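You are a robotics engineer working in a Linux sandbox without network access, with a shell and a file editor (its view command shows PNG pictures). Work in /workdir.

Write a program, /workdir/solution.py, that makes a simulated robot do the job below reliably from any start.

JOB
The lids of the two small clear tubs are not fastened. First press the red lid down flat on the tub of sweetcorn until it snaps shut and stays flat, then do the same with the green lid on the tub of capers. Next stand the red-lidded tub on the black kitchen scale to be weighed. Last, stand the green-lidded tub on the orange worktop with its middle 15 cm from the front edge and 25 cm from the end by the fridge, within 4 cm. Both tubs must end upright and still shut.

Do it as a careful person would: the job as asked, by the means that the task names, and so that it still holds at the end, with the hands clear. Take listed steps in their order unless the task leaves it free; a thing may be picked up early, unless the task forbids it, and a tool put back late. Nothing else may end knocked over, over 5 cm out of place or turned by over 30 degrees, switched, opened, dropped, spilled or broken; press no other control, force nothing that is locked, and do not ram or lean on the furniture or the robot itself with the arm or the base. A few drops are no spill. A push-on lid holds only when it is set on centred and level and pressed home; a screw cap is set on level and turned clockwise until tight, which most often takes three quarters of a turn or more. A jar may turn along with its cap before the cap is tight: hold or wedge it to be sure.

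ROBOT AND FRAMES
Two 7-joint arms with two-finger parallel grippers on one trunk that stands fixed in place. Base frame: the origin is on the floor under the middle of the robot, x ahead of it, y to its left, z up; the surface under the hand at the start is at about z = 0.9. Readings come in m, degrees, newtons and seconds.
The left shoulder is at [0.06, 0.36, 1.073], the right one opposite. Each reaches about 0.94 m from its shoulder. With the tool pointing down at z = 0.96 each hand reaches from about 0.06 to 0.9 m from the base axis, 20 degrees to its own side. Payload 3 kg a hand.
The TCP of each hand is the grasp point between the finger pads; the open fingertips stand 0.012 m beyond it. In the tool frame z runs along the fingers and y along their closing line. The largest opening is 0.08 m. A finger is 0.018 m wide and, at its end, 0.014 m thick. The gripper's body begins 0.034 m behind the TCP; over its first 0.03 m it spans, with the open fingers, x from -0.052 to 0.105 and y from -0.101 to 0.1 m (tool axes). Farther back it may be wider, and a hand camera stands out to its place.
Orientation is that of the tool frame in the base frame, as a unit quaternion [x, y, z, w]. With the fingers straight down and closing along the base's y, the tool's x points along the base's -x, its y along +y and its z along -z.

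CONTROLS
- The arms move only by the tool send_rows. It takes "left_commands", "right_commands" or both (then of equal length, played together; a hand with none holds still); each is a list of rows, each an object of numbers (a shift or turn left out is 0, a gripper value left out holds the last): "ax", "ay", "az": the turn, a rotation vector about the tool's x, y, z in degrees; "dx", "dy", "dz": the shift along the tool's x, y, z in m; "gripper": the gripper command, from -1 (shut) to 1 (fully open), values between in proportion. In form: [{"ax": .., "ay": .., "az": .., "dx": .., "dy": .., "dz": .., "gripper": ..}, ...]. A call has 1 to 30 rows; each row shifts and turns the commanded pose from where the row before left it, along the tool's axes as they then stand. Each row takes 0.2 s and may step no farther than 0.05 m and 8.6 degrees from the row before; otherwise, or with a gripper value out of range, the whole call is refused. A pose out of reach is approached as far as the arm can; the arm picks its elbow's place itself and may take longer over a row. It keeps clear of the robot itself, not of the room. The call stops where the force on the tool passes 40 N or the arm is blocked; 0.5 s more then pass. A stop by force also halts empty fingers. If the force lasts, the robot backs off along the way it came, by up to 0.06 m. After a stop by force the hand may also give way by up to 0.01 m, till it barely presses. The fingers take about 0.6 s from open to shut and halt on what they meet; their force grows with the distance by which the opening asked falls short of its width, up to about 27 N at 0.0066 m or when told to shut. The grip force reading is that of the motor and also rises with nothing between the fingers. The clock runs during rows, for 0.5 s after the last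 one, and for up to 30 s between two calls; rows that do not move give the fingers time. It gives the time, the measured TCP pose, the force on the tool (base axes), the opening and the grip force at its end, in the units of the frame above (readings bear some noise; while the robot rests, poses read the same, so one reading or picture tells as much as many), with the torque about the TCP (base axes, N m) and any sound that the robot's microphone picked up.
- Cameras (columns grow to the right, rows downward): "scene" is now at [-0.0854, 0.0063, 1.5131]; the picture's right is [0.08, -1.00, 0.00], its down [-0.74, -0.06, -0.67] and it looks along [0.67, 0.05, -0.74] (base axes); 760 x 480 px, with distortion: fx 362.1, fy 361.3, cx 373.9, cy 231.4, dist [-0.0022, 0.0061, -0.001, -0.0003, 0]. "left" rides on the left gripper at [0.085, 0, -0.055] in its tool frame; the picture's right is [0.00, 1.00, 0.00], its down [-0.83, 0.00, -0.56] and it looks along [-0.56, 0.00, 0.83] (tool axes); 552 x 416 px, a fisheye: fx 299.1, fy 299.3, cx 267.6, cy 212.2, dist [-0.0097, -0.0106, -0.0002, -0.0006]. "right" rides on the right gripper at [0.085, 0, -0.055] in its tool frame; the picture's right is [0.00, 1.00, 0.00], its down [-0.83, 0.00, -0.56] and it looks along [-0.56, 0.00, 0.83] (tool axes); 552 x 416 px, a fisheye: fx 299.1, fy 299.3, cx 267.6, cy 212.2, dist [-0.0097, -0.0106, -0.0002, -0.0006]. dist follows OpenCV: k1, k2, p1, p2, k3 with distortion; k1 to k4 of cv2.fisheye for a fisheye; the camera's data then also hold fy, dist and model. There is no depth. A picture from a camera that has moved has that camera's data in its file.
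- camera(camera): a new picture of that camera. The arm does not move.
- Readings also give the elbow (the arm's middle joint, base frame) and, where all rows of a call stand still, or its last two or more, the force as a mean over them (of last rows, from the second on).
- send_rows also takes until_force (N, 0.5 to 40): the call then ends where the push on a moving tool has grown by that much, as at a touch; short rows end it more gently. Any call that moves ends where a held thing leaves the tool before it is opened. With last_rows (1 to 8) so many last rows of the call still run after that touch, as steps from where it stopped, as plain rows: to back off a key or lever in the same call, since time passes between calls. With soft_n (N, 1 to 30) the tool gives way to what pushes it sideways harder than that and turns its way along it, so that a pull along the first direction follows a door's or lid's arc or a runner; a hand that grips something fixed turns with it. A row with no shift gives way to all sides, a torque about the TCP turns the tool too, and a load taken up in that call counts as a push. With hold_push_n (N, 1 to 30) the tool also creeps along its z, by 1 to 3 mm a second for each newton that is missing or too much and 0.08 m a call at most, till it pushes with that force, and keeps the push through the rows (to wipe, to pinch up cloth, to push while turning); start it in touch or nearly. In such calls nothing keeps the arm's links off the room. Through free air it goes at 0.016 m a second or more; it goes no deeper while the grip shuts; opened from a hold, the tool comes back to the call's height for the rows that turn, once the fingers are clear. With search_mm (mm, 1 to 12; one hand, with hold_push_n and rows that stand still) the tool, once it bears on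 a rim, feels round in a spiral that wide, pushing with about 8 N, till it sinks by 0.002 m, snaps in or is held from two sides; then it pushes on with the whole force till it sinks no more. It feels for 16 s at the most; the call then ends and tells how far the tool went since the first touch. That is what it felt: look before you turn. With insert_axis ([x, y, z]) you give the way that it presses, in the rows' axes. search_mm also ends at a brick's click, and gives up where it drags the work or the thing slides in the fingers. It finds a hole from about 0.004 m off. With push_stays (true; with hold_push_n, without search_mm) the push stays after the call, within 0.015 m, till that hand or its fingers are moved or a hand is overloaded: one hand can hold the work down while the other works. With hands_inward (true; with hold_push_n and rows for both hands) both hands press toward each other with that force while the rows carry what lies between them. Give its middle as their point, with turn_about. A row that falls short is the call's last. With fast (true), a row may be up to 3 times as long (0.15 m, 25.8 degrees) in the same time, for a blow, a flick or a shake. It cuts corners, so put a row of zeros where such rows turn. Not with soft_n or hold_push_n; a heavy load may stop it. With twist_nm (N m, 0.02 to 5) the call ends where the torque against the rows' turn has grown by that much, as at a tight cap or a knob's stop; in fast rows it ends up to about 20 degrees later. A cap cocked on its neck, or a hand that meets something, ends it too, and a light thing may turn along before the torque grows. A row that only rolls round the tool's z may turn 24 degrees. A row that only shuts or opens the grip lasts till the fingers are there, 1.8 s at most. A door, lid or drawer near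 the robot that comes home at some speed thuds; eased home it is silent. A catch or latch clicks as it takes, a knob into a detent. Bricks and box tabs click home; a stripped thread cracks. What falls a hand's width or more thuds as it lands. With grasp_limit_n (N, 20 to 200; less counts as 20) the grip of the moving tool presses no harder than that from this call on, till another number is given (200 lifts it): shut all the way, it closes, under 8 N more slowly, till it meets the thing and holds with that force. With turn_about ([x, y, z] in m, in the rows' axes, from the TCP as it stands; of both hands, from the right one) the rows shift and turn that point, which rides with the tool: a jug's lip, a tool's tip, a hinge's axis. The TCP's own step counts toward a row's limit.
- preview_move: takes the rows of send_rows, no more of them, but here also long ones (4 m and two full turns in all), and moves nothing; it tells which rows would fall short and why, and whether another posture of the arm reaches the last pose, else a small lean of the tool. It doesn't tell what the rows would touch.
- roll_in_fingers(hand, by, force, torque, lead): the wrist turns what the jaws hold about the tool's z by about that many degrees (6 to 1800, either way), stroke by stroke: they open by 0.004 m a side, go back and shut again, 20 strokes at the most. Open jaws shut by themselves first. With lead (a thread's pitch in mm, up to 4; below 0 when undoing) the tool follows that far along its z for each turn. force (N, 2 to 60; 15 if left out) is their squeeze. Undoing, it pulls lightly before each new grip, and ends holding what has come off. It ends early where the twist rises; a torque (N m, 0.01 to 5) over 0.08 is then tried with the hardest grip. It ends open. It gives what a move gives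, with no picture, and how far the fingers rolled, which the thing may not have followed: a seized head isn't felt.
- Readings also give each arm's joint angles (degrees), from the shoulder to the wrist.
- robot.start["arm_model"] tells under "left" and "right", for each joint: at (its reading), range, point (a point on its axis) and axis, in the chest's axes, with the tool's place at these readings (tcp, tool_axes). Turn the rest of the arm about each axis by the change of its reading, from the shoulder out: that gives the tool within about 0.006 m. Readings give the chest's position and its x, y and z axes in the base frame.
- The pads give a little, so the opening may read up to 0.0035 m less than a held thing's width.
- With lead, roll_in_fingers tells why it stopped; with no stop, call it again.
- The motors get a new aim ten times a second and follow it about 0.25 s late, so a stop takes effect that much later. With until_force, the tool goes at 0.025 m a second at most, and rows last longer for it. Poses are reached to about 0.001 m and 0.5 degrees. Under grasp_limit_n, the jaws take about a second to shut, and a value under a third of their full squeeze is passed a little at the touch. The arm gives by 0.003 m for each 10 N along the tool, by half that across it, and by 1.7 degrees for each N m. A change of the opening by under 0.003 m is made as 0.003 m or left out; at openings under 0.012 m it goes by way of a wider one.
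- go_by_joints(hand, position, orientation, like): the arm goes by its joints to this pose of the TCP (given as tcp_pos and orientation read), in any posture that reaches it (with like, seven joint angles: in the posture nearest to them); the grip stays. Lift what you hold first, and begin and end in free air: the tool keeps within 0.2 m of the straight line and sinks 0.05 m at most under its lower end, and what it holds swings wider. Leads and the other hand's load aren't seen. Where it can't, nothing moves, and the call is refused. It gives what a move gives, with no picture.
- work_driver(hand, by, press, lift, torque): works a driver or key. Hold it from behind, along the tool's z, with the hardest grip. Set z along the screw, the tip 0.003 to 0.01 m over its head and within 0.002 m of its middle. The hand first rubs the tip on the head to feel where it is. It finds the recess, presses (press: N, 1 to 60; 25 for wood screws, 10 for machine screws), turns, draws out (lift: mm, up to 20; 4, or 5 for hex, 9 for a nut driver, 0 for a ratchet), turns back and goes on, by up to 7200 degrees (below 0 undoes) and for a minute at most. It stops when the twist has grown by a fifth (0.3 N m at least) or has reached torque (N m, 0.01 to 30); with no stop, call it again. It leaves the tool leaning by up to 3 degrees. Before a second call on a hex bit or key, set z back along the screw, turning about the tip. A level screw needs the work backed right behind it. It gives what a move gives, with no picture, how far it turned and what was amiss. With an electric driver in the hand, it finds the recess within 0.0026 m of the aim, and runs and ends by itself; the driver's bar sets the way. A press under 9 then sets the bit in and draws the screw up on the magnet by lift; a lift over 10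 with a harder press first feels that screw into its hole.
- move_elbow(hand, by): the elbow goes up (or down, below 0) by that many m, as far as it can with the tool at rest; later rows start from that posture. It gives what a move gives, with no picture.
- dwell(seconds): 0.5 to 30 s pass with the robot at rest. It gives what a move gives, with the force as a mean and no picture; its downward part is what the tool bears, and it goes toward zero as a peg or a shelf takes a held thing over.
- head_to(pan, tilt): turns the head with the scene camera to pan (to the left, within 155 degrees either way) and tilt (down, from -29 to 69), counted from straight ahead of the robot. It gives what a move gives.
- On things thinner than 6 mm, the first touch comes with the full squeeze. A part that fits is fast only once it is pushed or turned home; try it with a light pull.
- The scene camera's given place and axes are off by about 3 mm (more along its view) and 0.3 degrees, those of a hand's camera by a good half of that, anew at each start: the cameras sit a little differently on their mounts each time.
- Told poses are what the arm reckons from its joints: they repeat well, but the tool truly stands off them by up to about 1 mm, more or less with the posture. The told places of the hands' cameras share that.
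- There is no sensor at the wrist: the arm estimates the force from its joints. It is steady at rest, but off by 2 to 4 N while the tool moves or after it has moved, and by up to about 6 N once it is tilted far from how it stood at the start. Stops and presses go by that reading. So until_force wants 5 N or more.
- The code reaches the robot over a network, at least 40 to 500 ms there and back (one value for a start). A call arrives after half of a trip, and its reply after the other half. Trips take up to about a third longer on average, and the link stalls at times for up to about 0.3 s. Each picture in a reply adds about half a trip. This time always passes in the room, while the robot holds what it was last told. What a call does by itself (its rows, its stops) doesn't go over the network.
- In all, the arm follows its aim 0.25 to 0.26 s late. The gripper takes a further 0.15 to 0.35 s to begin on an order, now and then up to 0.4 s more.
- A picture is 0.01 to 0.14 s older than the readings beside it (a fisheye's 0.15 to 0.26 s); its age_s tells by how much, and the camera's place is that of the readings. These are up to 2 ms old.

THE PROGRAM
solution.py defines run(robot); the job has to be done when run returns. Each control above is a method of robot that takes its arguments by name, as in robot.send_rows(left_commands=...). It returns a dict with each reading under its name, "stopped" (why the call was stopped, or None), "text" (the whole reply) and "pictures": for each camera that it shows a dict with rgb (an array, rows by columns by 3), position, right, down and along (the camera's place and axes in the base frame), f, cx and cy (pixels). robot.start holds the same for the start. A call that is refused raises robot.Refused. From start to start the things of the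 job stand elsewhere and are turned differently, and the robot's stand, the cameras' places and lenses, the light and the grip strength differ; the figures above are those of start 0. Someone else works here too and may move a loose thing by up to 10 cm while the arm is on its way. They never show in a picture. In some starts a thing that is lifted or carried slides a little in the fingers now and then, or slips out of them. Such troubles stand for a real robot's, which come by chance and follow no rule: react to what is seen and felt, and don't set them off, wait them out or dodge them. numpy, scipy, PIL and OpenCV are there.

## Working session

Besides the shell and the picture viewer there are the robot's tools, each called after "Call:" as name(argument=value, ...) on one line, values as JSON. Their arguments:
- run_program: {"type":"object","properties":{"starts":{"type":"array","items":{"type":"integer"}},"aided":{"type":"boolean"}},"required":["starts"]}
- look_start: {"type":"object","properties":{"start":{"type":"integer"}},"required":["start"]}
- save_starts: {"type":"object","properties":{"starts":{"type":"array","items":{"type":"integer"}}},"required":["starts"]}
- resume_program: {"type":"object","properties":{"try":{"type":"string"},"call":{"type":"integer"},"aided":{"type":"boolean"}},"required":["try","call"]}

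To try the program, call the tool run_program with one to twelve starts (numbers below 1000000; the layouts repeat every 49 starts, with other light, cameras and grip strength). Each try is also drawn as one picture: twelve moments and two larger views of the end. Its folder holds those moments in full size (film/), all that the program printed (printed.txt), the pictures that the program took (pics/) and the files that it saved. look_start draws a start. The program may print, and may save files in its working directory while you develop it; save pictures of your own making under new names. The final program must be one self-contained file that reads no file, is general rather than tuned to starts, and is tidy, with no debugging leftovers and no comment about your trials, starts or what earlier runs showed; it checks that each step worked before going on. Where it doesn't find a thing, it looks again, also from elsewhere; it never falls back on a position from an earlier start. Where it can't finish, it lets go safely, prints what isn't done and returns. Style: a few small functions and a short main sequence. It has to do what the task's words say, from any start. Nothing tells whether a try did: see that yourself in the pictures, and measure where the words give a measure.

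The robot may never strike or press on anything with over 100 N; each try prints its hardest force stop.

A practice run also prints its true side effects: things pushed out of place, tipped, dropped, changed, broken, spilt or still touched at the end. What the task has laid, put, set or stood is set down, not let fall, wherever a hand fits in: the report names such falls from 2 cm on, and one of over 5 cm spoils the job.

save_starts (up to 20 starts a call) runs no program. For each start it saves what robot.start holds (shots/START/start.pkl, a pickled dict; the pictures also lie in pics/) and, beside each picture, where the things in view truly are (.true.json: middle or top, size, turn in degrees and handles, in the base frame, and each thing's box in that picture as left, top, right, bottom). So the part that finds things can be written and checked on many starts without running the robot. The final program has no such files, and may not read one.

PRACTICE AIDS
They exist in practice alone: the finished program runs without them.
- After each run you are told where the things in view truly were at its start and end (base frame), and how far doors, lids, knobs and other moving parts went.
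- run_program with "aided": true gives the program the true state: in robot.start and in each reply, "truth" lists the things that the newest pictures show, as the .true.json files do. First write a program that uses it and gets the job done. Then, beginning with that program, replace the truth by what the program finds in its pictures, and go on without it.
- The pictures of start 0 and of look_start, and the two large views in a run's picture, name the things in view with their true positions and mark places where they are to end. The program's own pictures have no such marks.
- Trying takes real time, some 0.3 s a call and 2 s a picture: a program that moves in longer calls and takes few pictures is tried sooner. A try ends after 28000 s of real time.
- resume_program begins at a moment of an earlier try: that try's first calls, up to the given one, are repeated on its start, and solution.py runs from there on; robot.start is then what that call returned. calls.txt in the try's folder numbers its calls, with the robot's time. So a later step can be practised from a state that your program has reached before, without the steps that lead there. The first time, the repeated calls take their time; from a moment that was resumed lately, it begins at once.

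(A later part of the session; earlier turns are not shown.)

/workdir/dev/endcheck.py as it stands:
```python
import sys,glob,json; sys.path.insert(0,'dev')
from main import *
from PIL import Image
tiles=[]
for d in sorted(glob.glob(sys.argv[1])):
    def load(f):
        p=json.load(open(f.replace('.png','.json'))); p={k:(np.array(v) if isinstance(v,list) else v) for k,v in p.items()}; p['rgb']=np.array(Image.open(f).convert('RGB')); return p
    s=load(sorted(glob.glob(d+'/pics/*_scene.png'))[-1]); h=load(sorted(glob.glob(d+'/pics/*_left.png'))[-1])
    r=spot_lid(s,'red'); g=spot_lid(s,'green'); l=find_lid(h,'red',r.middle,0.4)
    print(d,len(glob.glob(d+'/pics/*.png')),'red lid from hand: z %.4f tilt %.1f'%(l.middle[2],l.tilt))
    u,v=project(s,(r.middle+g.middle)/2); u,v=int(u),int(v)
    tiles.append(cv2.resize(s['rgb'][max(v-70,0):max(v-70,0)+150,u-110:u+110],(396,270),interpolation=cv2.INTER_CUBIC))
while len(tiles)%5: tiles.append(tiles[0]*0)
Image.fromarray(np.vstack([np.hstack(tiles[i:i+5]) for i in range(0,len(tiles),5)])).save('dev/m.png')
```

Call:
run_program(starts=[40,41,42,43,44,45,46,47,48])

```text
start 40: the program ran to its end; ended at 186 s after 109 calls; force stops 0; side effects: none; picture: runs/025_start40/film.png
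truly, at the start (base frame, m): sweetcorn tub middle [0.62, 0.146, 0.922], turned -25.0 degrees; capers tub middle [0.63, -0.07, 0.922], turned -90.0 degrees; kitchen scale pan top [0.868, 0.09, 0.918], turned -90.0 degrees; left end of the worktop top [0.86, 0.27, 0.9], turned -90.0 degrees; lid middle [0.627, -0.077, 0.952], turned -89.0 degrees; gherkin piece middle [0.772, -0.244, 0.927], turned 126.0 degrees; gherkin piece middle [0.784, -0.237, 0.931], turned 54.0 degrees; gherkin piece middle [0.779, -0.259, 0.929], turned -108.0 degrees; gherkin piece middle [0.789, -0.25, 0.928], turned -69.0 degrees; gherkin piece middle [0.797, -0.238, 0.93], turned 23.0 degrees; gherkin bowl middle [0.785, -0.257, 0.92], turned -90.0 degrees; gherkin piece middle [0.795, -0.269, 0.926], turned -119.0 degrees; gherkin piece middle [0.804, -0.269, 0.932], turned -114.0 degrees; chilli sauce dish middle [0.842, -0.256, 0.957], turned -90.0 degrees; anchovy fillet middle [0.774, -0.324, 0.914], turned -90.0 degrees; anchovy fillet middle [0.765, -0.341, 0.912], turned -91.0 degrees
truly, at the end (base frame, m): sweetcorn tub middle [0.866, 0.092, 0.94], turned -19.0 degrees; capers tub middle [0.602, 0.348, 0.922], turned -2.0 degrees; kitchen scale pan top [0.868, 0.09, 0.918], turned -90.0 degrees; left end of the worktop top [0.86, 0.27, 0.9], turned -90.0 degrees; lid middle [0.602, 0.348, 0.943], turned -2.0 degrees; olive middle [0.779, -0.441, 0.927], turned -82.0 degrees; anchovy fillet middle [0.765, -0.341, 0.912], turned -91.0 degrees; olive middle [0.789, -0.422, 0.926], turned -11.0 degrees; olive middle [0.792, -0.463, 0.931], turned 0.0 degrees; anchovy fillet middle [0.774, -0.324, 0.914], turned -90.0 degrees; gherkin piece middle [0.768, -0.271, 0.922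], turned -56.0 degrees; gherkin piece middle [0.777, -0.279, 0.929], turned -19.0 degrees; olive bowl middle [0.79, -0.44, 0.92], turned -90.0 degrees; anchovy dish middle [0.779, -0.335, 0.911], turned -90.0 degrees; anchovy fillet middle [0.779, -0.341, 0.912], turned -93.0 degrees; anchovy fillet middle [0.783, -0.332, 0.913], turned -88.0 degrees
truly, parts that move: kitchen scale tare button slides from 0 (shut) to 2 (open) mm: -0 at the start, -0 to -0 on the way, -0 at the end; top left unit drawer slides from 0 (shut) to 475 (open) mm: 0 at the start, 0 to 0 on the way, 0 at the end; toaster browning dial turns from 0 (shut) to 250 (open) degrees: 100 at the start, 100 to 100 on the way, 100 at the end; second left unit drawer slides from 0 (shut) to 475 (open) mm: 0 at the start, 0 to 0 on the way, 0 at the end; dial turns from 0 (shut) to 355 (open) degrees: 0 at the start, 0 to 0 on the way, 0 at the end; toaster lever slides from 0 (shut) to 76 (open) mm: -0 at the start, -0 to -0 on the way, -0 at the end; toaster cancel button slides from 0 (shut) to 2 (open) mm: -0 at the start, -0 to -0 on the way, -0 at the end
Done.

start 41: the program ran to its end; ended at 198 s after 107 calls; force stops 0; side effects: none; picture: runs/025_start41/film.png
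truly, at the start (base frame, m): sweetcorn tub middle [0.572, 0.056, 0.922], turned -156.0 degrees; capers tub middle [0.58, -0.17, 0.922], turned -90.0 degrees; kitchen scale pan top [0.818, -0.01, 0.918], turned -90.0 degrees; left end of the worktop top [0.81, 0.17, 0.9], turned -90.0 degrees; lid middle [0.577, -0.177, 0.952], turned -89.0 degrees; lid middle [0.565, 0.056, 0.952], turned -155.0 degrees; slice of bread middle [0.759, 0.21, 0.913]; side plate middle [0.76, 0.21, 0.91], turned -90.0 degrees; toaster browning dial middle [0.837, 0.35, 0.938], turned to 100.0 degrees (shut 0.0, open 250.0); top left unit drawer middle [0.643, 0.25, 0.78], slid to 0.0 (shut 0.0, open 0.475); kitchen scale tare button middle [0.714, -0.065, 0.919], slid to -0.0 (shut 0.0, open 0.002); gherkin piece middle [0.734, -0.337, 0.931], turned 54.0 degrees; toaster cancel button middle [0.84, 0.41, 0.938], slid to -0.0 (shut 0.0, open 0.002); gherkin piece middle [0.729, -0.359, 0.929], turned -108.0 degrees; gherkin piece middle [0.727, -0.379, 0.929], turned -19.0 degrees; gherkin bowl middle [0.735, -0.357, 0.92], turned -90.0 degrees
truly, at the end (base frame, m): sweetcorn tub middle [0.822, -0.009, 0.94], turned 154.0 degrees; capers tub middle [0.556, 0.247, 0.922], turned -13.0 degrees; kitchen scale pan top [0.818, -0.01, 0.918], turned -90.0 degrees; left end of the worktop top [0.81, 0.17, 0.9], turned -90.0 degrees; lid middle [0.556, 0.247, 0.943], turned -13.0 degrees; gherkin piece middle [0.718, -0.371, 0.922], turned -56.0 degrees; gherkin piece middle [0.727, -0.379, 0.929], turned -19.0 degrees; gherkin piece middle [0.729, -0.359, 0.929], turned -108.0 degrees; anchovy fillet middle [0.715, -0.44, 0.912], turned -91.0 degrees; anchovy fillet middle [0.724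, -0.424, 0.914], turned -90.0 degrees; gherkin piece middle [0.739, -0.35, 0.928], turned -69.0 degrees; gherkin bowl middle [0.735, -0.357, 0.92], turned -90.0 degrees; gherkin piece middle [0.745, -0.369, 0.926], turned -119.0 degrees; anchovy dish middle [0.729, -0.435, 0.911], turned -90.0 degrees; anchovy fillet middle [0.729, -0.441, 0.912], turned -93.0 degrees; gherkin piece middle [0.747, -0.338, 0.93], turned 23.0 degrees
truly, parts that move: toaster browning dial turns from 0 (shut) to 250 (open) degrees: 100 at the start, 100 to 100 on the way, 100 at the end; top left unit drawer slides from 0 (shut) to 475 (open) mm: 0 at the start, 0 to 0 on the way, 0 at the end; kitchen scale tare button slides from 0 (shut) to 2 (open) mm: -0 at the start, -0 to -0 on the way, -0 at the end; toaster cancel button slides from 0 (shut) to 2 (open) mm: -0 at the start, -0 to -0 on the way, -0 at the end; second left unit drawer slides from 0 (shut) to 475 (open) mm: 0 at the start, 0 to 0 on the way, 0 at the end; dial turns from 0 (shut) to 355 (open) degrees: 0 at the start, 0 to 0 on the way, 0 at the end
Done.

start 42: the program ran to its end; ended at 201 s after 109 calls; force stops 0; side effects: none; picture: runs/025_start42/film.png
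truly, at the start (base frame, m): sweetcorn tub middle [0.63, 0.05, 0.922], turned -90.0 degrees; capers tub middle [0.606, -0.177, 0.922], turned 24.0 degrees; kitchen scale pan top [0.868, -0.01, 0.918], turned -90.0 degrees; left end of the worktop top [0.86, 0.17, 0.9], turned -90.0 degrees; lid middle [0.613, -0.177, 0.952], turned 25.0 degrees; lid middle [0.627, 0.043, 0.952], turned -89.0 degrees; gherkin piece middle [0.784, -0.337, 0.931], turned 54.0 degrees; kitchen scale tare button middle [0.764, -0.065, 0.919], slid to -0.0 (shut 0.0, open 0.002); gherkin piece middle [0.779, -0.359, 0.929], turned -108.0 degrees; gherkin piece middle [0.797, -0.338, 0.93], turned 23.0 degrees; gherkin piece middle [0.789, -0.35, 0.928], turned -69.0 degrees; gherkin bowl middle [0.785, -0.357, 0.92], turned -90.0 degrees; teaspoon middle [0.79, -0.145, 0.907], turned -2.0 degrees; gherkin piece middle [0.795, -0.369, 0.926], turned -119.0 degrees; gherkin piece middle [0.804, -0.369, 0.932], turned -114.0 degrees; chilli sauce dish middle [0.842, -0.356, 0.957], turned -90.0 degrees
truly, at the end (base frame, m): sweetcorn tub middle [0.849, 0.003, 0.94], turned -26.0 degrees; capers tub middle [0.609, 0.248, 0.922], turned -12.0 degrees; kitchen scale pan top [0.868, -0.01, 0.918], turned -90.0 degrees; left end of the worktop top [0.86, 0.17, 0.9], turned -90.0 degrees; lid middle [0.609, 0.248, 0.943], turned -12.0 degrees; gherkin piece middle [0.768, -0.371, 0.922], turned -56.0 degrees; gherkin piece middle [0.777, -0.379, 0.929], turned -19.0 degrees; gherkin piece middle [0.779, -0.359, 0.929], turned -108.0 degrees; anchovy fillet middle [0.765, -0.441, 0.912], turned -91.0 degrees; anchovy fillet middle [0.774, -0.424, 0.914], turned -90.0 degrees; gherkin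 bowl middle [0.785, -0.357, 0.92], turned -90.0 degrees; anchovy dish middle [0.779, -0.435, 0.911], turned -90.0 degrees; gherkin piece middle [0.795, -0.369, 0.926], turned -119.0 degrees; anchovy fillet middle [0.779, -0.441, 0.912], turned -93.0 degrees; anchovy fillet middle [0.783, -0.432, 0.913], turned -88.0 degrees; anchovy fillet middle [0.784, -0.422, 0.911], turned -90.0 degrees
truly, parts that move: kitchen scale tare button slides from 0 (shut) to 2 (open) mm: -0 at the start, -0 to -0 on the way, -0 at the end; top left unit drawer slides from 0 (shut) to 475 (open) mm: 0 at the start, 0 to 0 on the way, 0 at the end; toaster browning dial turns from 0 (shut) to 250 (open) degrees: 100 at the start, 100 to 100 on the way, 100 at the end; second left unit drawer slides from 0 (shut) to 475 (open) mm: 0 at the start, 0 to 0 on the way, 0 at the end; dial turns from 0 (shut) to 355 (open) degrees: 0 at the start, 0 to 0 on the way, 0 at the end; toaster lever slides from 0 (shut) to 76 (open) mm: -0 at the start, -0 to -0 on the way, -0 at the end; toaster cancel button slides from 0 (shut) to 2 (open) mm: -0 at the start, -0 to -0 on the way, -0 at the end
Done.

start 43: the program ran to its end; ended at 188 s after 109 calls; force stops 0; side effects: none; picture: runs/025_start43/film.png
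truly, at the start (base frame, m): sweetcorn tub middle [0.608, 0.15, 0.922], turned 156.0 degrees; capers tub middle [0.626, -0.083, 0.922], turned 5.0 degrees; kitchen scale pan top [0.868, 0.09, 0.918], turned -90.0 degrees; left end of the worktop top [0.86, 0.27, 0.9], turned -90.0 degrees; lid middle [0.633, -0.085, 0.952], turned 6.0 degrees; lid middle [0.603, 0.155, 0.952], turned 157.0 degrees; gherkin piece middle [0.772, -0.244, 0.927], turned 126.0 degrees; gherkin piece middle [0.784, -0.237, 0.931], turned 54.0 degrees; gherkin piece middle [0.779, -0.259, 0.929], turned -108.0 degrees; gherkin piece middle [0.789, -0.25, 0.928], turned -69.0 degrees; gherkin piece middle [0.797, -0.238, 0.93], turned 23.0 degrees; gherkin piece middle [0.774, -0.259, 0.919], turned -96.0 degrees; gherkin piece middle [0.777, -0.279, 0.929], turned -19.0 degrees; gherkin bowl middle [0.785, -0.257, 0.92], turned -90.0 degrees; gherkin piece middle [0.803, -0.248, 0.927], turned 21.0 degrees; gherkin piece middle [0.795, -0.269, 0.926], turned -119.0 degrees
truly, at the end (base frame, m): sweetcorn tub middle [0.867, 0.081, 0.94], turned 161.0 degrees; capers tub middle [0.602, 0.337, 0.922], turned -2.0 degrees; kitchen scale pan top [0.868, 0.09, 0.918], turned -90.0 degrees; left end of the worktop top [0.86, 0.27, 0.9], turned -90.0 degrees; lid middle [0.602, 0.337, 0.943], turned -2.0 degrees; olive middle [0.779, -0.441, 0.927], turned -82.0 degrees; anchovy fillet middle [0.765, -0.341, 0.912], turned -91.0 degrees; olive middle [0.789, -0.422, 0.926], turned -11.0 degrees; olive middle [0.792, -0.463, 0.931], turned 0.0 degrees; anchovy fillet middle [0.774, -0.324, 0.914], turned -90.0 degrees; gherkin piece middle [0.768, -0.271, 0.922], turned -56.0 degrees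; gherkin piece middle [0.777, -0.279, 0.929], turned -19.0 degrees; olive bowl middle [0.79, -0.44, 0.92], turned -90.0 degrees; anchovy dish middle [0.779, -0.335, 0.911], turned -90.0 degrees; anchovy fillet middle [0.779, -0.341, 0.912], turned -93.0 degrees; anchovy fillet middle [0.783, -0.332, 0.913], turned -88.0 degrees
truly, parts that move: kitchen scale tare button slides from 0 (shut) to 2 (open) mm: -0 at the start, -0 to -0 on the way, -0 at the end; top left unit drawer slides from 0 (shut) to 475 (open) mm: 0 at the start, 0 to 0 on the way, 0 at the end; toaster browning dial turns from 0 (shut) to 250 (open) degrees: 100 at the start, 100 to 100 on the way, 100 at the end; second left unit drawer slides from 0 (shut) to 475 (open) mm: 0 at the start, 0 to 0 on the way, 0 at the end; dial turns from 0 (shut) to 355 (open) degrees: 0 at the start, 0 to 0 on the way, 0 at the end; toaster cancel button slides from 0 (shut) to 2 (open) mm: -0 at the start, -0 to -0 on the way, -0 at the end; toaster lever slides from 0 (shut) to 76 (open) mm: -0 at the start, -0 to -0 on the way, -0 at the end
Done.

start 44: the program ran to its end; ended at 186 s after 107 calls; force stops 0; side effects: none; picture: runs/025_start44/film.png
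truly, at the start (base frame, m): sweetcorn tub middle [0.544, 0.089, 0.922], turned 71.0 degrees; capers tub middle [0.58, -0.12, 0.922], turned -90.0 degrees; kitchen scale pan top [0.818, 0.04, 0.918], turned -90.0 degrees; left end of the worktop top [0.81, 0.22, 0.9], turned -90.0 degrees; lid middle [0.577, -0.127, 0.952], turned -89.0 degrees; lid middle [0.549, 0.094, 0.952], turned 72.0 degrees; slice of bread middle [0.759, 0.259, 0.913]; side plate middle [0.76, 0.26, 0.91], turned -90.0 degrees; toaster browning dial middle [0.837, 0.4, 0.938], turned to 100.0 degrees (shut 0.0, open 250.0); toaster cancel button middle [0.84, 0.46, 0.938], slid to -0.0 (shut 0.0, open 0.002); kitchen scale tare button middle [0.714, -0.015, 0.919], slid to -0.0 (shut 0.0, open 0.002); gherkin piece middle [0.734, -0.287, 0.931], turned 54.0 degrees; toaster lever middle [0.946, 0.43, 1.026], slid to -0.0 (shut 0.0, open 0.076); gherkin piece middle [0.729, -0.309, 0.929], turned -108.0 degrees; gherkin piece middle [0.747, -0.288, 0.93], turned 23.0 degrees; gherkin piece middle [0.718, -0.321, 0.922], turned -56.0 degrees
truly, at the end (base frame, m): sweetcorn tub middle [0.802, 0.05, 0.94], turned 157.0 degrees; capers tub middle [0.549, 0.299, 0.922], turned -7.0 degrees; kitchen scale pan top [0.818, 0.04, 0.918], turned -90.0 degrees; left end of the worktop top [0.81, 0.22, 0.9], turned -90.0 degrees; lid middle [0.549, 0.299, 0.943], turned -8.0 degrees; anchovy fillet middle [0.715, -0.391, 0.912], turned -91.0 degrees; gherkin piece middle [0.718, -0.321, 0.922], turned -56.0 degrees; gherkin piece middle [0.727, -0.329, 0.929], turned -19.0 degrees; anchovy fillet middle [0.724, -0.374, 0.914], turned -90.0 degrees; gherkin piece middle [0.729, -0.309, 0.929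], turned -108.0 degrees; olive middle [0.729, -0.491, 0.927], turned -82.0 degrees; anchovy dish middle [0.729, -0.385, 0.911], turned -90.0 degrees; olive middle [0.739, -0.472, 0.926], turned -11.0 degrees; anchovy fillet middle [0.729, -0.391, 0.912], turned -93.0 degrees; anchovy fillet middle [0.733, -0.382, 0.913], turned -88.0 degrees; anchovy fillet middle [0.734, -0.394, 0.914], turned -90.0 degrees
truly, parts that move: toaster browning dial turns from 0 (shut) to 250 (open) degrees: 100 at the start, 100 to 100 on the way, 100 at the end; toaster cancel button slides from 0 (shut) to 2 (open) mm: -0 at the start, -0 to -0 on the way, -0 at the end; kitchen scale tare button slides from 0 (shut) to 2 (open) mm: -0 at the start, -0 to -0 on the way, -0 at the end; toaster lever slides from 0 (shut) to 76 (open) mm: -0 at the start, -0 to -0 on the way, -0 at the end; top left unit drawer slides from 0 (shut) to 475 (open) mm: 0 at the start, 0 to 0 on the way, 0 at the end; second left unit drawer slides from 0 (shut) to 475 (open) mm: 0 at the start, 0 to 0 on the way, 0 at the end; dial turns from 0 (shut) to 355 (open) degrees: 0 at the start, 0 to 0 on the way, 0 at the end
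Done.

start 45: the program ran to its end; ended at 220 s after 108 calls; force stops 0; side effects: none; picture: runs/025_start45/film.png
truly, at the start (base frame, m): sweetcorn tub middle [0.522, 0.083, 0.922], turned -170.0 degrees; capers tub middle [0.53, -0.12, 0.922], turned -90.0 degrees; kitchen scale pan top [0.768, 0.04, 0.918], turned -90.0 degrees; left end of the worktop top [0.76, 0.22, 0.9], turned -90.0 degrees; lid middle [0.527, -0.127, 0.952], turned -89.0 degrees; gherkin piece middle [0.684, -0.287, 0.931], turned 54.0 degrees; gherkin piece middle [0.672, -0.294, 0.927], turned 126.0 degrees; kitchen scale tare button middle [0.664, -0.015, 0.919], slid to -0.0 (shut 0.0, open 0.002); teaspoon middle [0.69, -0.095, 0.907], turned -2.0 degrees; gherkin piece middle [0.697, -0.288, 0.93], turned 23.0 degrees; gherkin piece middle [0.689, -0.3, 0.928], turned -69.0 degrees; gherkin piece middle [0.679, -0.309, 0.929], turned -108.0 degrees; gherkin piece middle [0.703, -0.298, 0.927], turned 21.0 degrees; gherkin piece middle [0.674, -0.309, 0.919], turned -96.0 degrees; gherkin piece middle [0.705, -0.306, 0.931], turned -159.0 degrees; chilli sauce dish middle [0.742, -0.306, 0.957], turned -90.0 degrees
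truly, at the end (base frame, m): sweetcorn tub middle [0.765, 0.039, 0.94], turned 155.0 degrees; capers tub middle [0.501, 0.299, 0.922], turned -8.0 degrees; kitchen scale pan top [0.768, 0.04, 0.918], turned -90.0 degrees; left end of the worktop top [0.76, 0.22, 0.9], turned -90.0 degrees; lid middle [0.501, 0.299, 0.943], turned -8.0 degrees; anchovy fillet middle [0.651, -0.375, 0.913], turned -97.0 degrees; anchovy fillet middle [0.665, -0.391, 0.912], turned -91.0 degrees; gherkin piece middle [0.677, -0.329, 0.929], turned -19.0 degrees; gherkin piece middle [0.668, -0.321, 0.922], turned -56.0 degrees; anchovy fillet middle [0.674, -0.374, 0.914], turned -90.0 degrees; gherkin piece middle [0.681, -0.322, 0.928], turned -129.0 degrees; gherkin piece middle [0.679, -0.309, 0.929], turned -108.0 degrees; olive middle [0.679, -0.491, 0.927], turned -82.0 degrees; gherkin piece middle [0.672, -0.294, 0.927], turned 126.0 degrees; olive middle [0.689, -0.472, 0.926], turned -11.0 degrees; anchovy fillet middle [0.679, -0.391, 0.912], turned -93.0 degrees
truly, parts that move: kitchen scale tare button slides from 0 (shut) to 2 (open) mm: -0 at the start, -0 to -0 on the way, -0 at the end; top left unit drawer slides from 0 (shut) to 475 (open) mm: 0 at the start, 0 to 0 on the way, 0 at the end; dial turns from 0 (shut) to 355 (open) degrees: 0 at the start, 0 to 0 on the way, 0 at the end; toaster browning dial turns from 0 (shut) to 250 (open) degrees: 100 at the start, 100 to 100 on the way, 100 at the end; second left unit drawer slides from 0 (shut) to 475 (open) mm: 0 at the start, 0 to 0 on the way, 0 at the end
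Done.

start 46: the program ran to its end; ended at 175 s after 110 calls; force stops 0; side effects: none; picture: runs/025_start46/film.png
truly, at the start (base frame, m): sweetcorn tub middle [0.5, 0.046, 0.922], turned -167.0 degrees; capers tub middle [0.53, -0.17, 0.922], turned -90.0 degrees; kitchen scale pan top [0.768, -0.01, 0.918], turned -90.0 degrees; left end of the worktop top [0.76, 0.17, 0.9], turned -90.0 degrees; lid middle [0.527, -0.177, 0.952], turned -89.0 degrees; gherkin piece middle [0.684, -0.337, 0.931], turned 54.0 degrees; gherkin piece middle [0.672, -0.344, 0.927], turned 126.0 degrees; gherkin piece middle [0.697, -0.338, 0.93], turned 23.0 degrees; gherkin piece middle [0.679, -0.359, 0.929], turned -108.0 degrees; gherkin piece middle [0.689, -0.35, 0.928], turned -69.0 degrees; gherkin piece middle [0.703, -0.348, 0.927], turned 21.0 degrees; chilli sauce dish middle [0.742, -0.356, 0.957], turned -90.0 degrees; gherkin piece middle [0.705, -0.356, 0.931], turned -159.0 degrees; gherkin piece middle [0.674, -0.359, 0.919], turned -96.0 degrees; gherkin piece middle [0.668, -0.371, 0.922], turned -56.0 degrees; gherkin bowl middle [0.685, -0.357, 0.92], turned -90.0 degrees
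truly, at the end (base frame, m): sweetcorn tub middle [0.773, -0.014, 0.94], turned 152.0 degrees; capers tub middle [0.507, 0.248, 0.922], turned -14.0 degrees; kitchen scale pan top [0.768, -0.01, 0.918], turned -90.0 degrees; left end of the worktop top [0.76, 0.17, 0.9], turned -90.0 degrees; lid middle [0.507, 0.248, 0.943], turned -14.0 degrees; gherkin piece middle [0.668, -0.371, 0.922], turned -56.0 degrees; gherkin piece middle [0.677, -0.379, 0.929], turned -19.0 degrees; gherkin piece middle [0.672, -0.344, 0.927], turned 126.0 degrees; gherkin piece middle [0.679, -0.359, 0.929], turned -108.0 degrees; gherkin piece middle [0.684, -0.337, 0.931], turned 54.0 degrees; anchovy fillet middle [0.665, -0.441, 0.912], turned -91.0 degrees; anchovy fillet middle [0.674, -0.424, 0.914], turned -90.0 degrees; gherkin piece middle [0.689, -0.35, 0.928], turned -69.0 degrees; gherkin piece middle [0.695, -0.369, 0.926], turned -119.0 degrees; gherkin bowl middle [0.685, -0.357, 0.92], turned -90.0 degrees; gherkin piece middle [0.697, -0.338, 0.93], turned 23.0 degrees
truly, parts that move: kitchen scale tare button slides from 0 (shut) to 2 (open) mm: -0 at the start, -0 to -0 on the way, -0 at the end; top left unit drawer slides from 0 (shut) to 475 (open) mm: 0 at the start, 0 to 0 on the way, 0 at the end; dial turns from 0 (shut) to 355 (open) degrees: 0 at the start, 0 to 0 on the way, 0 at the end; toaster browning dial turns from 0 (shut) to 250 (open) degrees: 100 at the start, 100 to 100 on the way, 100 at the end; second left unit drawer slides from 0 (shut) to 475 (open) mm: 0 at the start, 0 to 0 on the way, 0 at the end
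Done.

start 47: the program ran to its end; ended at 251 s after 123 calls; force stops 0; side effects: none; picture: runs/025_start47/film.png
truly, at the start (base frame, m): sweetcorn tub middle [0.662, 0.133, 0.922], turned -146.0 degrees; capers tub middle [0.63, -0.07, 0.922], turned -90.0 degrees; kitchen scale pan top [0.868, 0.09, 0.918], turned -90.0 degrees; left end of the worktop top [0.86, 0.27, 0.9], turned -90.0 degrees; lid middle [0.627, -0.077, 0.952], turned -89.0 degrees; lid middle [0.655, 0.132, 0.952], turned -145.0 degrees; gherkin piece middle [0.772, -0.244, 0.927], turned 126.0 degrees; gherkin piece middle [0.784, -0.237, 0.931], turned 54.0 degrees; gherkin piece middle [0.779, -0.259, 0.929], turned -108.0 degrees; gherkin piece middle [0.797, -0.238, 0.93], turned 23.0 degrees; gherkin piece middle [0.789, -0.25, 0.928], turned -69.0 degrees; gherkin piece middle [0.777, -0.279, 0.929], turned -19.0 degrees; slice of bread middle [0.809, 0.309, 0.913]; gherkin bowl middle [0.785, -0.257, 0.92], turned -90.0 degrees; side plate middle [0.81, 0.31, 0.91], turned -90.0 degrees; gherkin piece middle [0.795, -0.269, 0.926], turned -119.0 degrees
truly, at the end (base frame, m): sweetcorn tub middle [0.851, 0.087, 0.94], turned 161.0 degrees; capers tub middle [0.594, 0.334, 0.922], turned -2.0 degrees; kitchen scale pan top [0.868, 0.09, 0.918], turned -90.0 degrees; left end of the worktop top [0.86, 0.27, 0.9], turned -90.0 degrees; lid middle [0.594, 0.334, 0.943], turned -2.0 degrees; olive middle [0.779, -0.441, 0.927], turned -82.0 degrees; anchovy fillet middle [0.765, -0.341, 0.912], turned -91.0 degrees; olive middle [0.789, -0.422, 0.926], turned -11.0 degrees; olive middle [0.792, -0.463, 0.931], turned 0.0 degrees; anchovy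 fillet middle [0.774, -0.324, 0.914], turned -90.0 degrees; gherkin piece middle [0.768, -0.271, 0.922], turned -56.0 degrees; gherkin piece middle [0.777, -0.279, 0.929], turned -19.0 degrees; olive bowl middle [0.79, -0.44, 0.92], turned -90.0 degrees; anchovy dish middle [0.779, -0.335, 0.911], turned -90.0 degrees; anchovy fillet middle [0.779, -0.341, 0.912], turned -93.0 degrees; anchovy fillet middle [0.783, -0.332, 0.913], turned -88.0 degrees
truly, parts that move: kitchen scale tare button slides from 0 (shut) to 2 (open) mm: -0 at the start, -0 to -0 on the way, -0 at the end; top left unit drawer slides from 0 (shut) to 475 (open) mm: 0 at the start, 0 to 0 on the way, 0 at the end; toaster browning dial turns from 0 (shut) to 250 (open) degrees: 100 at the start, 100 to 100 on the way, 100 at the end; second left unit drawer slides from 0 (shut) to 475 (open) mm: 0 at the start, 0 to 0 on the way, 0 at the end; toaster cancel button slides from 0 (shut) to 2 (open) mm: -0 at the start, -0 to -0 on the way, -0 at the end; toaster lever slides from 0 (shut) to 76 (open) mm: -0 at the start, -0 to -0 on the way, -0 at the end
Done.

start 48: the program ran to its end; ended at 191 s after 110 calls; force stops 0; side effects: none; picture: runs/025_start48/film.png
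truly, at the start (base frame, m): sweetcorn tub middle [0.58, 0.05, 0.922], turned -90.0 degrees; capers tub middle [0.55, -0.158, 0.922], turned 157.0 degrees; kitchen scale pan top [0.818, -0.01, 0.918], turned -90.0 degrees; left end of the worktop top [0.81, 0.17, 0.9], turned -90.0 degrees; lid middle [0.545, -0.153, 0.952], turned 158.0 degrees; lid middle [0.577, 0.043, 0.952], turned -89.0 degrees; slice of bread middle [0.759, 0.209, 0.913]; side plate middle [0.76, 0.21, 0.91], turned -90.0 degrees; toaster browning dial middle [0.837, 0.35, 0.938], turned to 100.0 degrees (shut 0.0, open 250.0); kitchen scale tare button middle [0.714, -0.065, 0.919], slid to -0.0 (shut 0.0, open 0.002); toaster cancel button middle [0.84, 0.41, 0.938], slid to -0.0 (shut 0.0, open 0.002); top left unit drawer middle [0.643, 0.25, 0.78], slid to 0.0 (shut 0.0, open 0.475); gherkin piece middle [0.734, -0.337, 0.931], turned 54.0 degrees; teaspoon middle [0.74, -0.145, 0.907], turned -2.0 degrees; gherkin piece middle [0.729, -0.359, 0.929], turned -108.0 degrees; gherkin piece middle [0.747, -0.338, 0.93], turned 23.0 degrees
truly, at the end (base frame, m): sweetcorn tub middle [0.817, -0.01, 0.94], turned -26.0 degrees; capers tub middle [0.554, 0.249, 0.922], turned 167.0 degrees; kitchen scale pan top [0.818, -0.01, 0.918], turned -90.0 degrees; left end of the worktop top [0.81, 0.17, 0.9], turned -90.0 degrees; lid middle [0.554, 0.249, 0.943], turned 167.0 degrees; gherkin piece middle [0.718, -0.371, 0.922], turned -56.0 degrees; gherkin piece middle [0.727, -0.379, 0.929], turned -19.0 degrees; gherkin piece middle [0.729, -0.359, 0.929], turned -108.0 degrees; anchovy fillet middle [0.715, -0.441, 0.912], turned -91.0 degrees; anchovy fillet middle [0.724, -0.424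, 0.914], turned -90.0 degrees; gherkin bowl middle [0.735, -0.357, 0.92], turned -90.0 degrees; gherkin piece middle [0.745, -0.369, 0.926], turned -119.0 degrees; anchovy dish middle [0.729, -0.435, 0.911], turned -90.0 degrees; anchovy fillet middle [0.729, -0.441, 0.912], turned -93.0 degrees; gherkin piece middle [0.747, -0.338, 0.93], turned 23.0 degrees; anchovy fillet middle [0.733, -0.432, 0.913], turned -88.0 degrees
truly, parts that move: toaster browning dial turns from 0 (shut) to 250 (open) degrees: 100 at the start, 100 to 100 on the way, 100 at the end; kitchen scale tare button slides from 0 (shut) to 2 (open) mm: -0 at the start, -0 to -0 on the way, -0 at the end; toaster cancel button slides from 0 (shut) to 2 (open) mm: -0 at the start, -0 to -0 on the way, -0 at the end; top left unit drawer slides from 0 (shut) to 475 (open) mm: 0 at the start, 0 to 0 on the way, 0 at the end; second left unit drawer slides from 0 (shut) to 475 (open) mm: 0 at the start, 0 to 0 on the way, 0 at the end; dial turns from 0 (shut) to 355 (open) degrees: 0 at the start, 0 to 0 on the way, 0 at the end
Done.
```

```bash
cd /workdir && python dev/endcheck.py 'runs/025_*'; awk '{printf "%s ", ($4=="send_rows"?".":$1":"$4)}' runs/025_start47/calls.txt | cut -c1-520; echo; python - <<'P'
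import numpy as np
# true pan x,y ; true green x,y at the end
R={30:(.868,.04,.605,.301),31:(.768,.04,.507,.299),32:(.768,.04,.507,.303),33:(.818,.04,.548,.292),34:(.818,.09,.547,.347),35:(.818,.09,.551,.343),36:(.818,.04,.558,.296),37:(.768,.04,.503,.299),38:(.818,.04,.556,.29),39:(.818,-.01,.556,.24),40:(.868,.09,.602,.348),41:(.818,-.01,.556,.247),42:(.868,-.01,.609,.248),43:(.868,.09,.602,.337),44:(.818,.04,.549,.299),45:(.768,.04,.501,.299),46:(.768,-.01,.507,.248),47:(.868,.09,.594,.334),48:(.818,-.01,.554,.249)}
print({k:round(1000*float(np.hypot(c-(a-.268),d-(b+.26)))) for k,(a,b,c,d) in R.items()})
P
md5sum solution.py runs/025_start48/solution.py; grep -nE "truth|open\(|pickle|trial|start [0-9]" solution.py; python - <<'P'
import ast,collections
t=ast.parse(open('/workdir/solution.py').read())
used=collections.Counter(n.id for n in ast.walk(t) if isinstance(n,ast.Name) and isinstance(n.ctx,ast.Load))+collections.Counter(n.attr for n in ast.walk(t) if isinstance(n,ast.Attribute))
defs=[n.name for n in ast.walk(t) if isinstance(n,(ast.FunctionDef,ast.ClassDef))]+[n.id for n in ast.walk(t) if isinstance(n,ast.Name) and isinstance(n.ctx,ast.Store)]
print('unused:',sorted({d for d in defs if not used[d]}))
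P
```

```text
runs/025_start40 24 red lid from hand: z 0.9611 tilt 0.9
runs/025_start41 24 red lid from hand: z 0.9632 tilt 1.9
runs/025_start42 24 red lid from hand: z 0.9657 tilt 2.5
runs/025_start43 24 red lid from hand: z 0.9641 tilt 0.2
runs/025_start44 24 red lid from hand: z 0.9669 tilt 2.3
runs/025_start45 24 red lid from hand: z 0.9669 tilt 2.0
runs/025_start46 25 red lid from hand: z 0.9665 tilt 0.2
runs/025_start47 28 red lid from hand: z 0.9599 tilt 2.0
runs/025_start48 25 red lid from hand: z 0.9604 tilt 1.2
. . 3:head_to 4:dwell 5:camera . 7:camera . . . . . . 14:camera . . . . . . . . 23:camera . 25:head_to 26:dwell 27:camera . 29:camera . . . . . . 36:camera . . . . . . . 44:camera . 46:head_to 47:dwell 48:camera 49:head_to 50:dwell 51:camera . 53:camera . 55:camera . . . . . . 62:head_to 63:dwell 64:camera . 66:camera . 68:camera 69:preview_move . . . . . . . . . . . . 82:head_to 83:dwell 84:camera . 86:camera . 88:head_to 89:dwell 90:camera 91:head_to 92:dwell 93:camera . 95:camera 96:preview_move . . . . . . . . 

{30: 5, 31: 7, 32: 8, 33: 8, 34: 4, 35: 7, 36: 9, 37: 3, 38: 12, 39: 12, 40: 3, 41: 7, 42: 9, 43: 13, 44: 1, 45: 1, 46: 7, 47: 17, 48: 4}
e85e31c20e02bd106b8a3dc57f41af54  solution.py
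e85e31c20e02bd106b8a3dc57f41af54  runs/025_start48/solution.py
unused: ['_', '__init__', 'run']
```

View /workdir/dev/m.png

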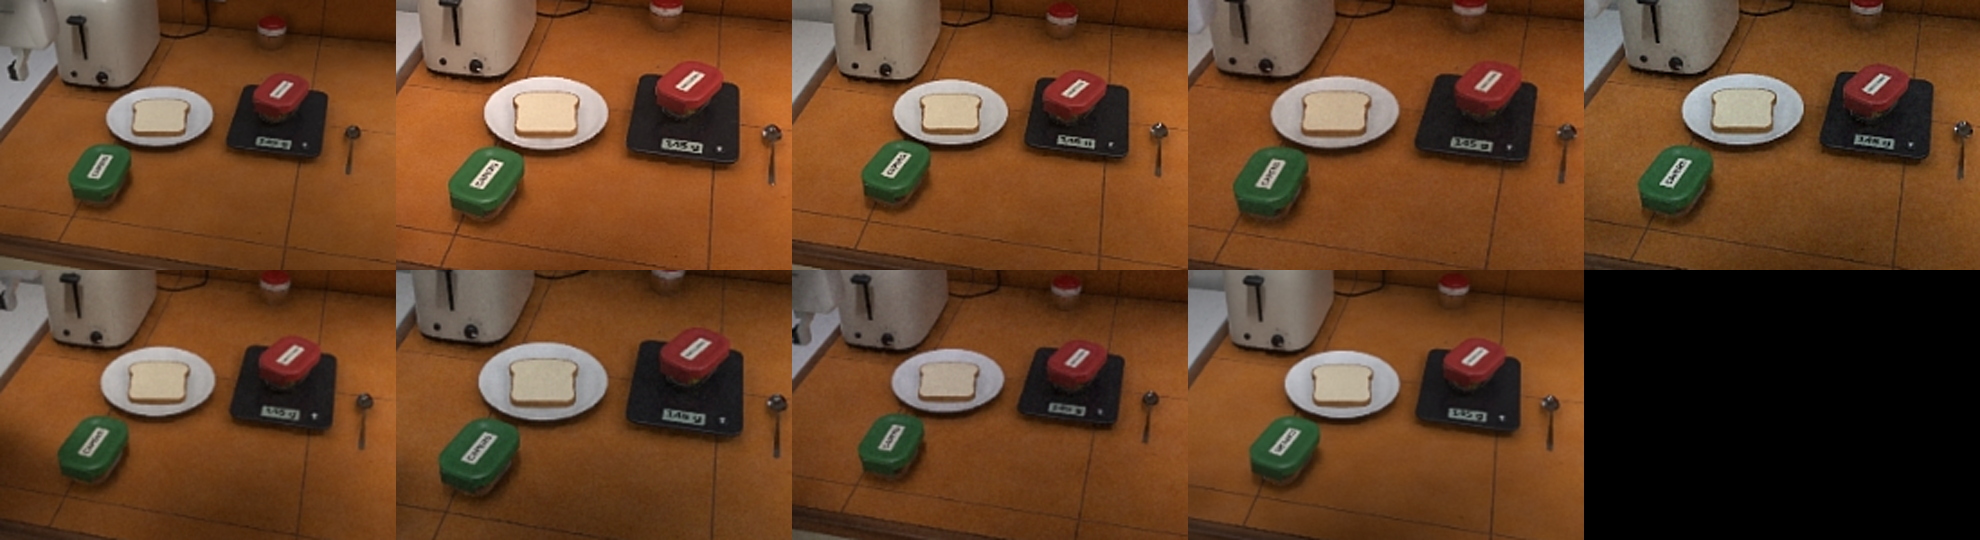

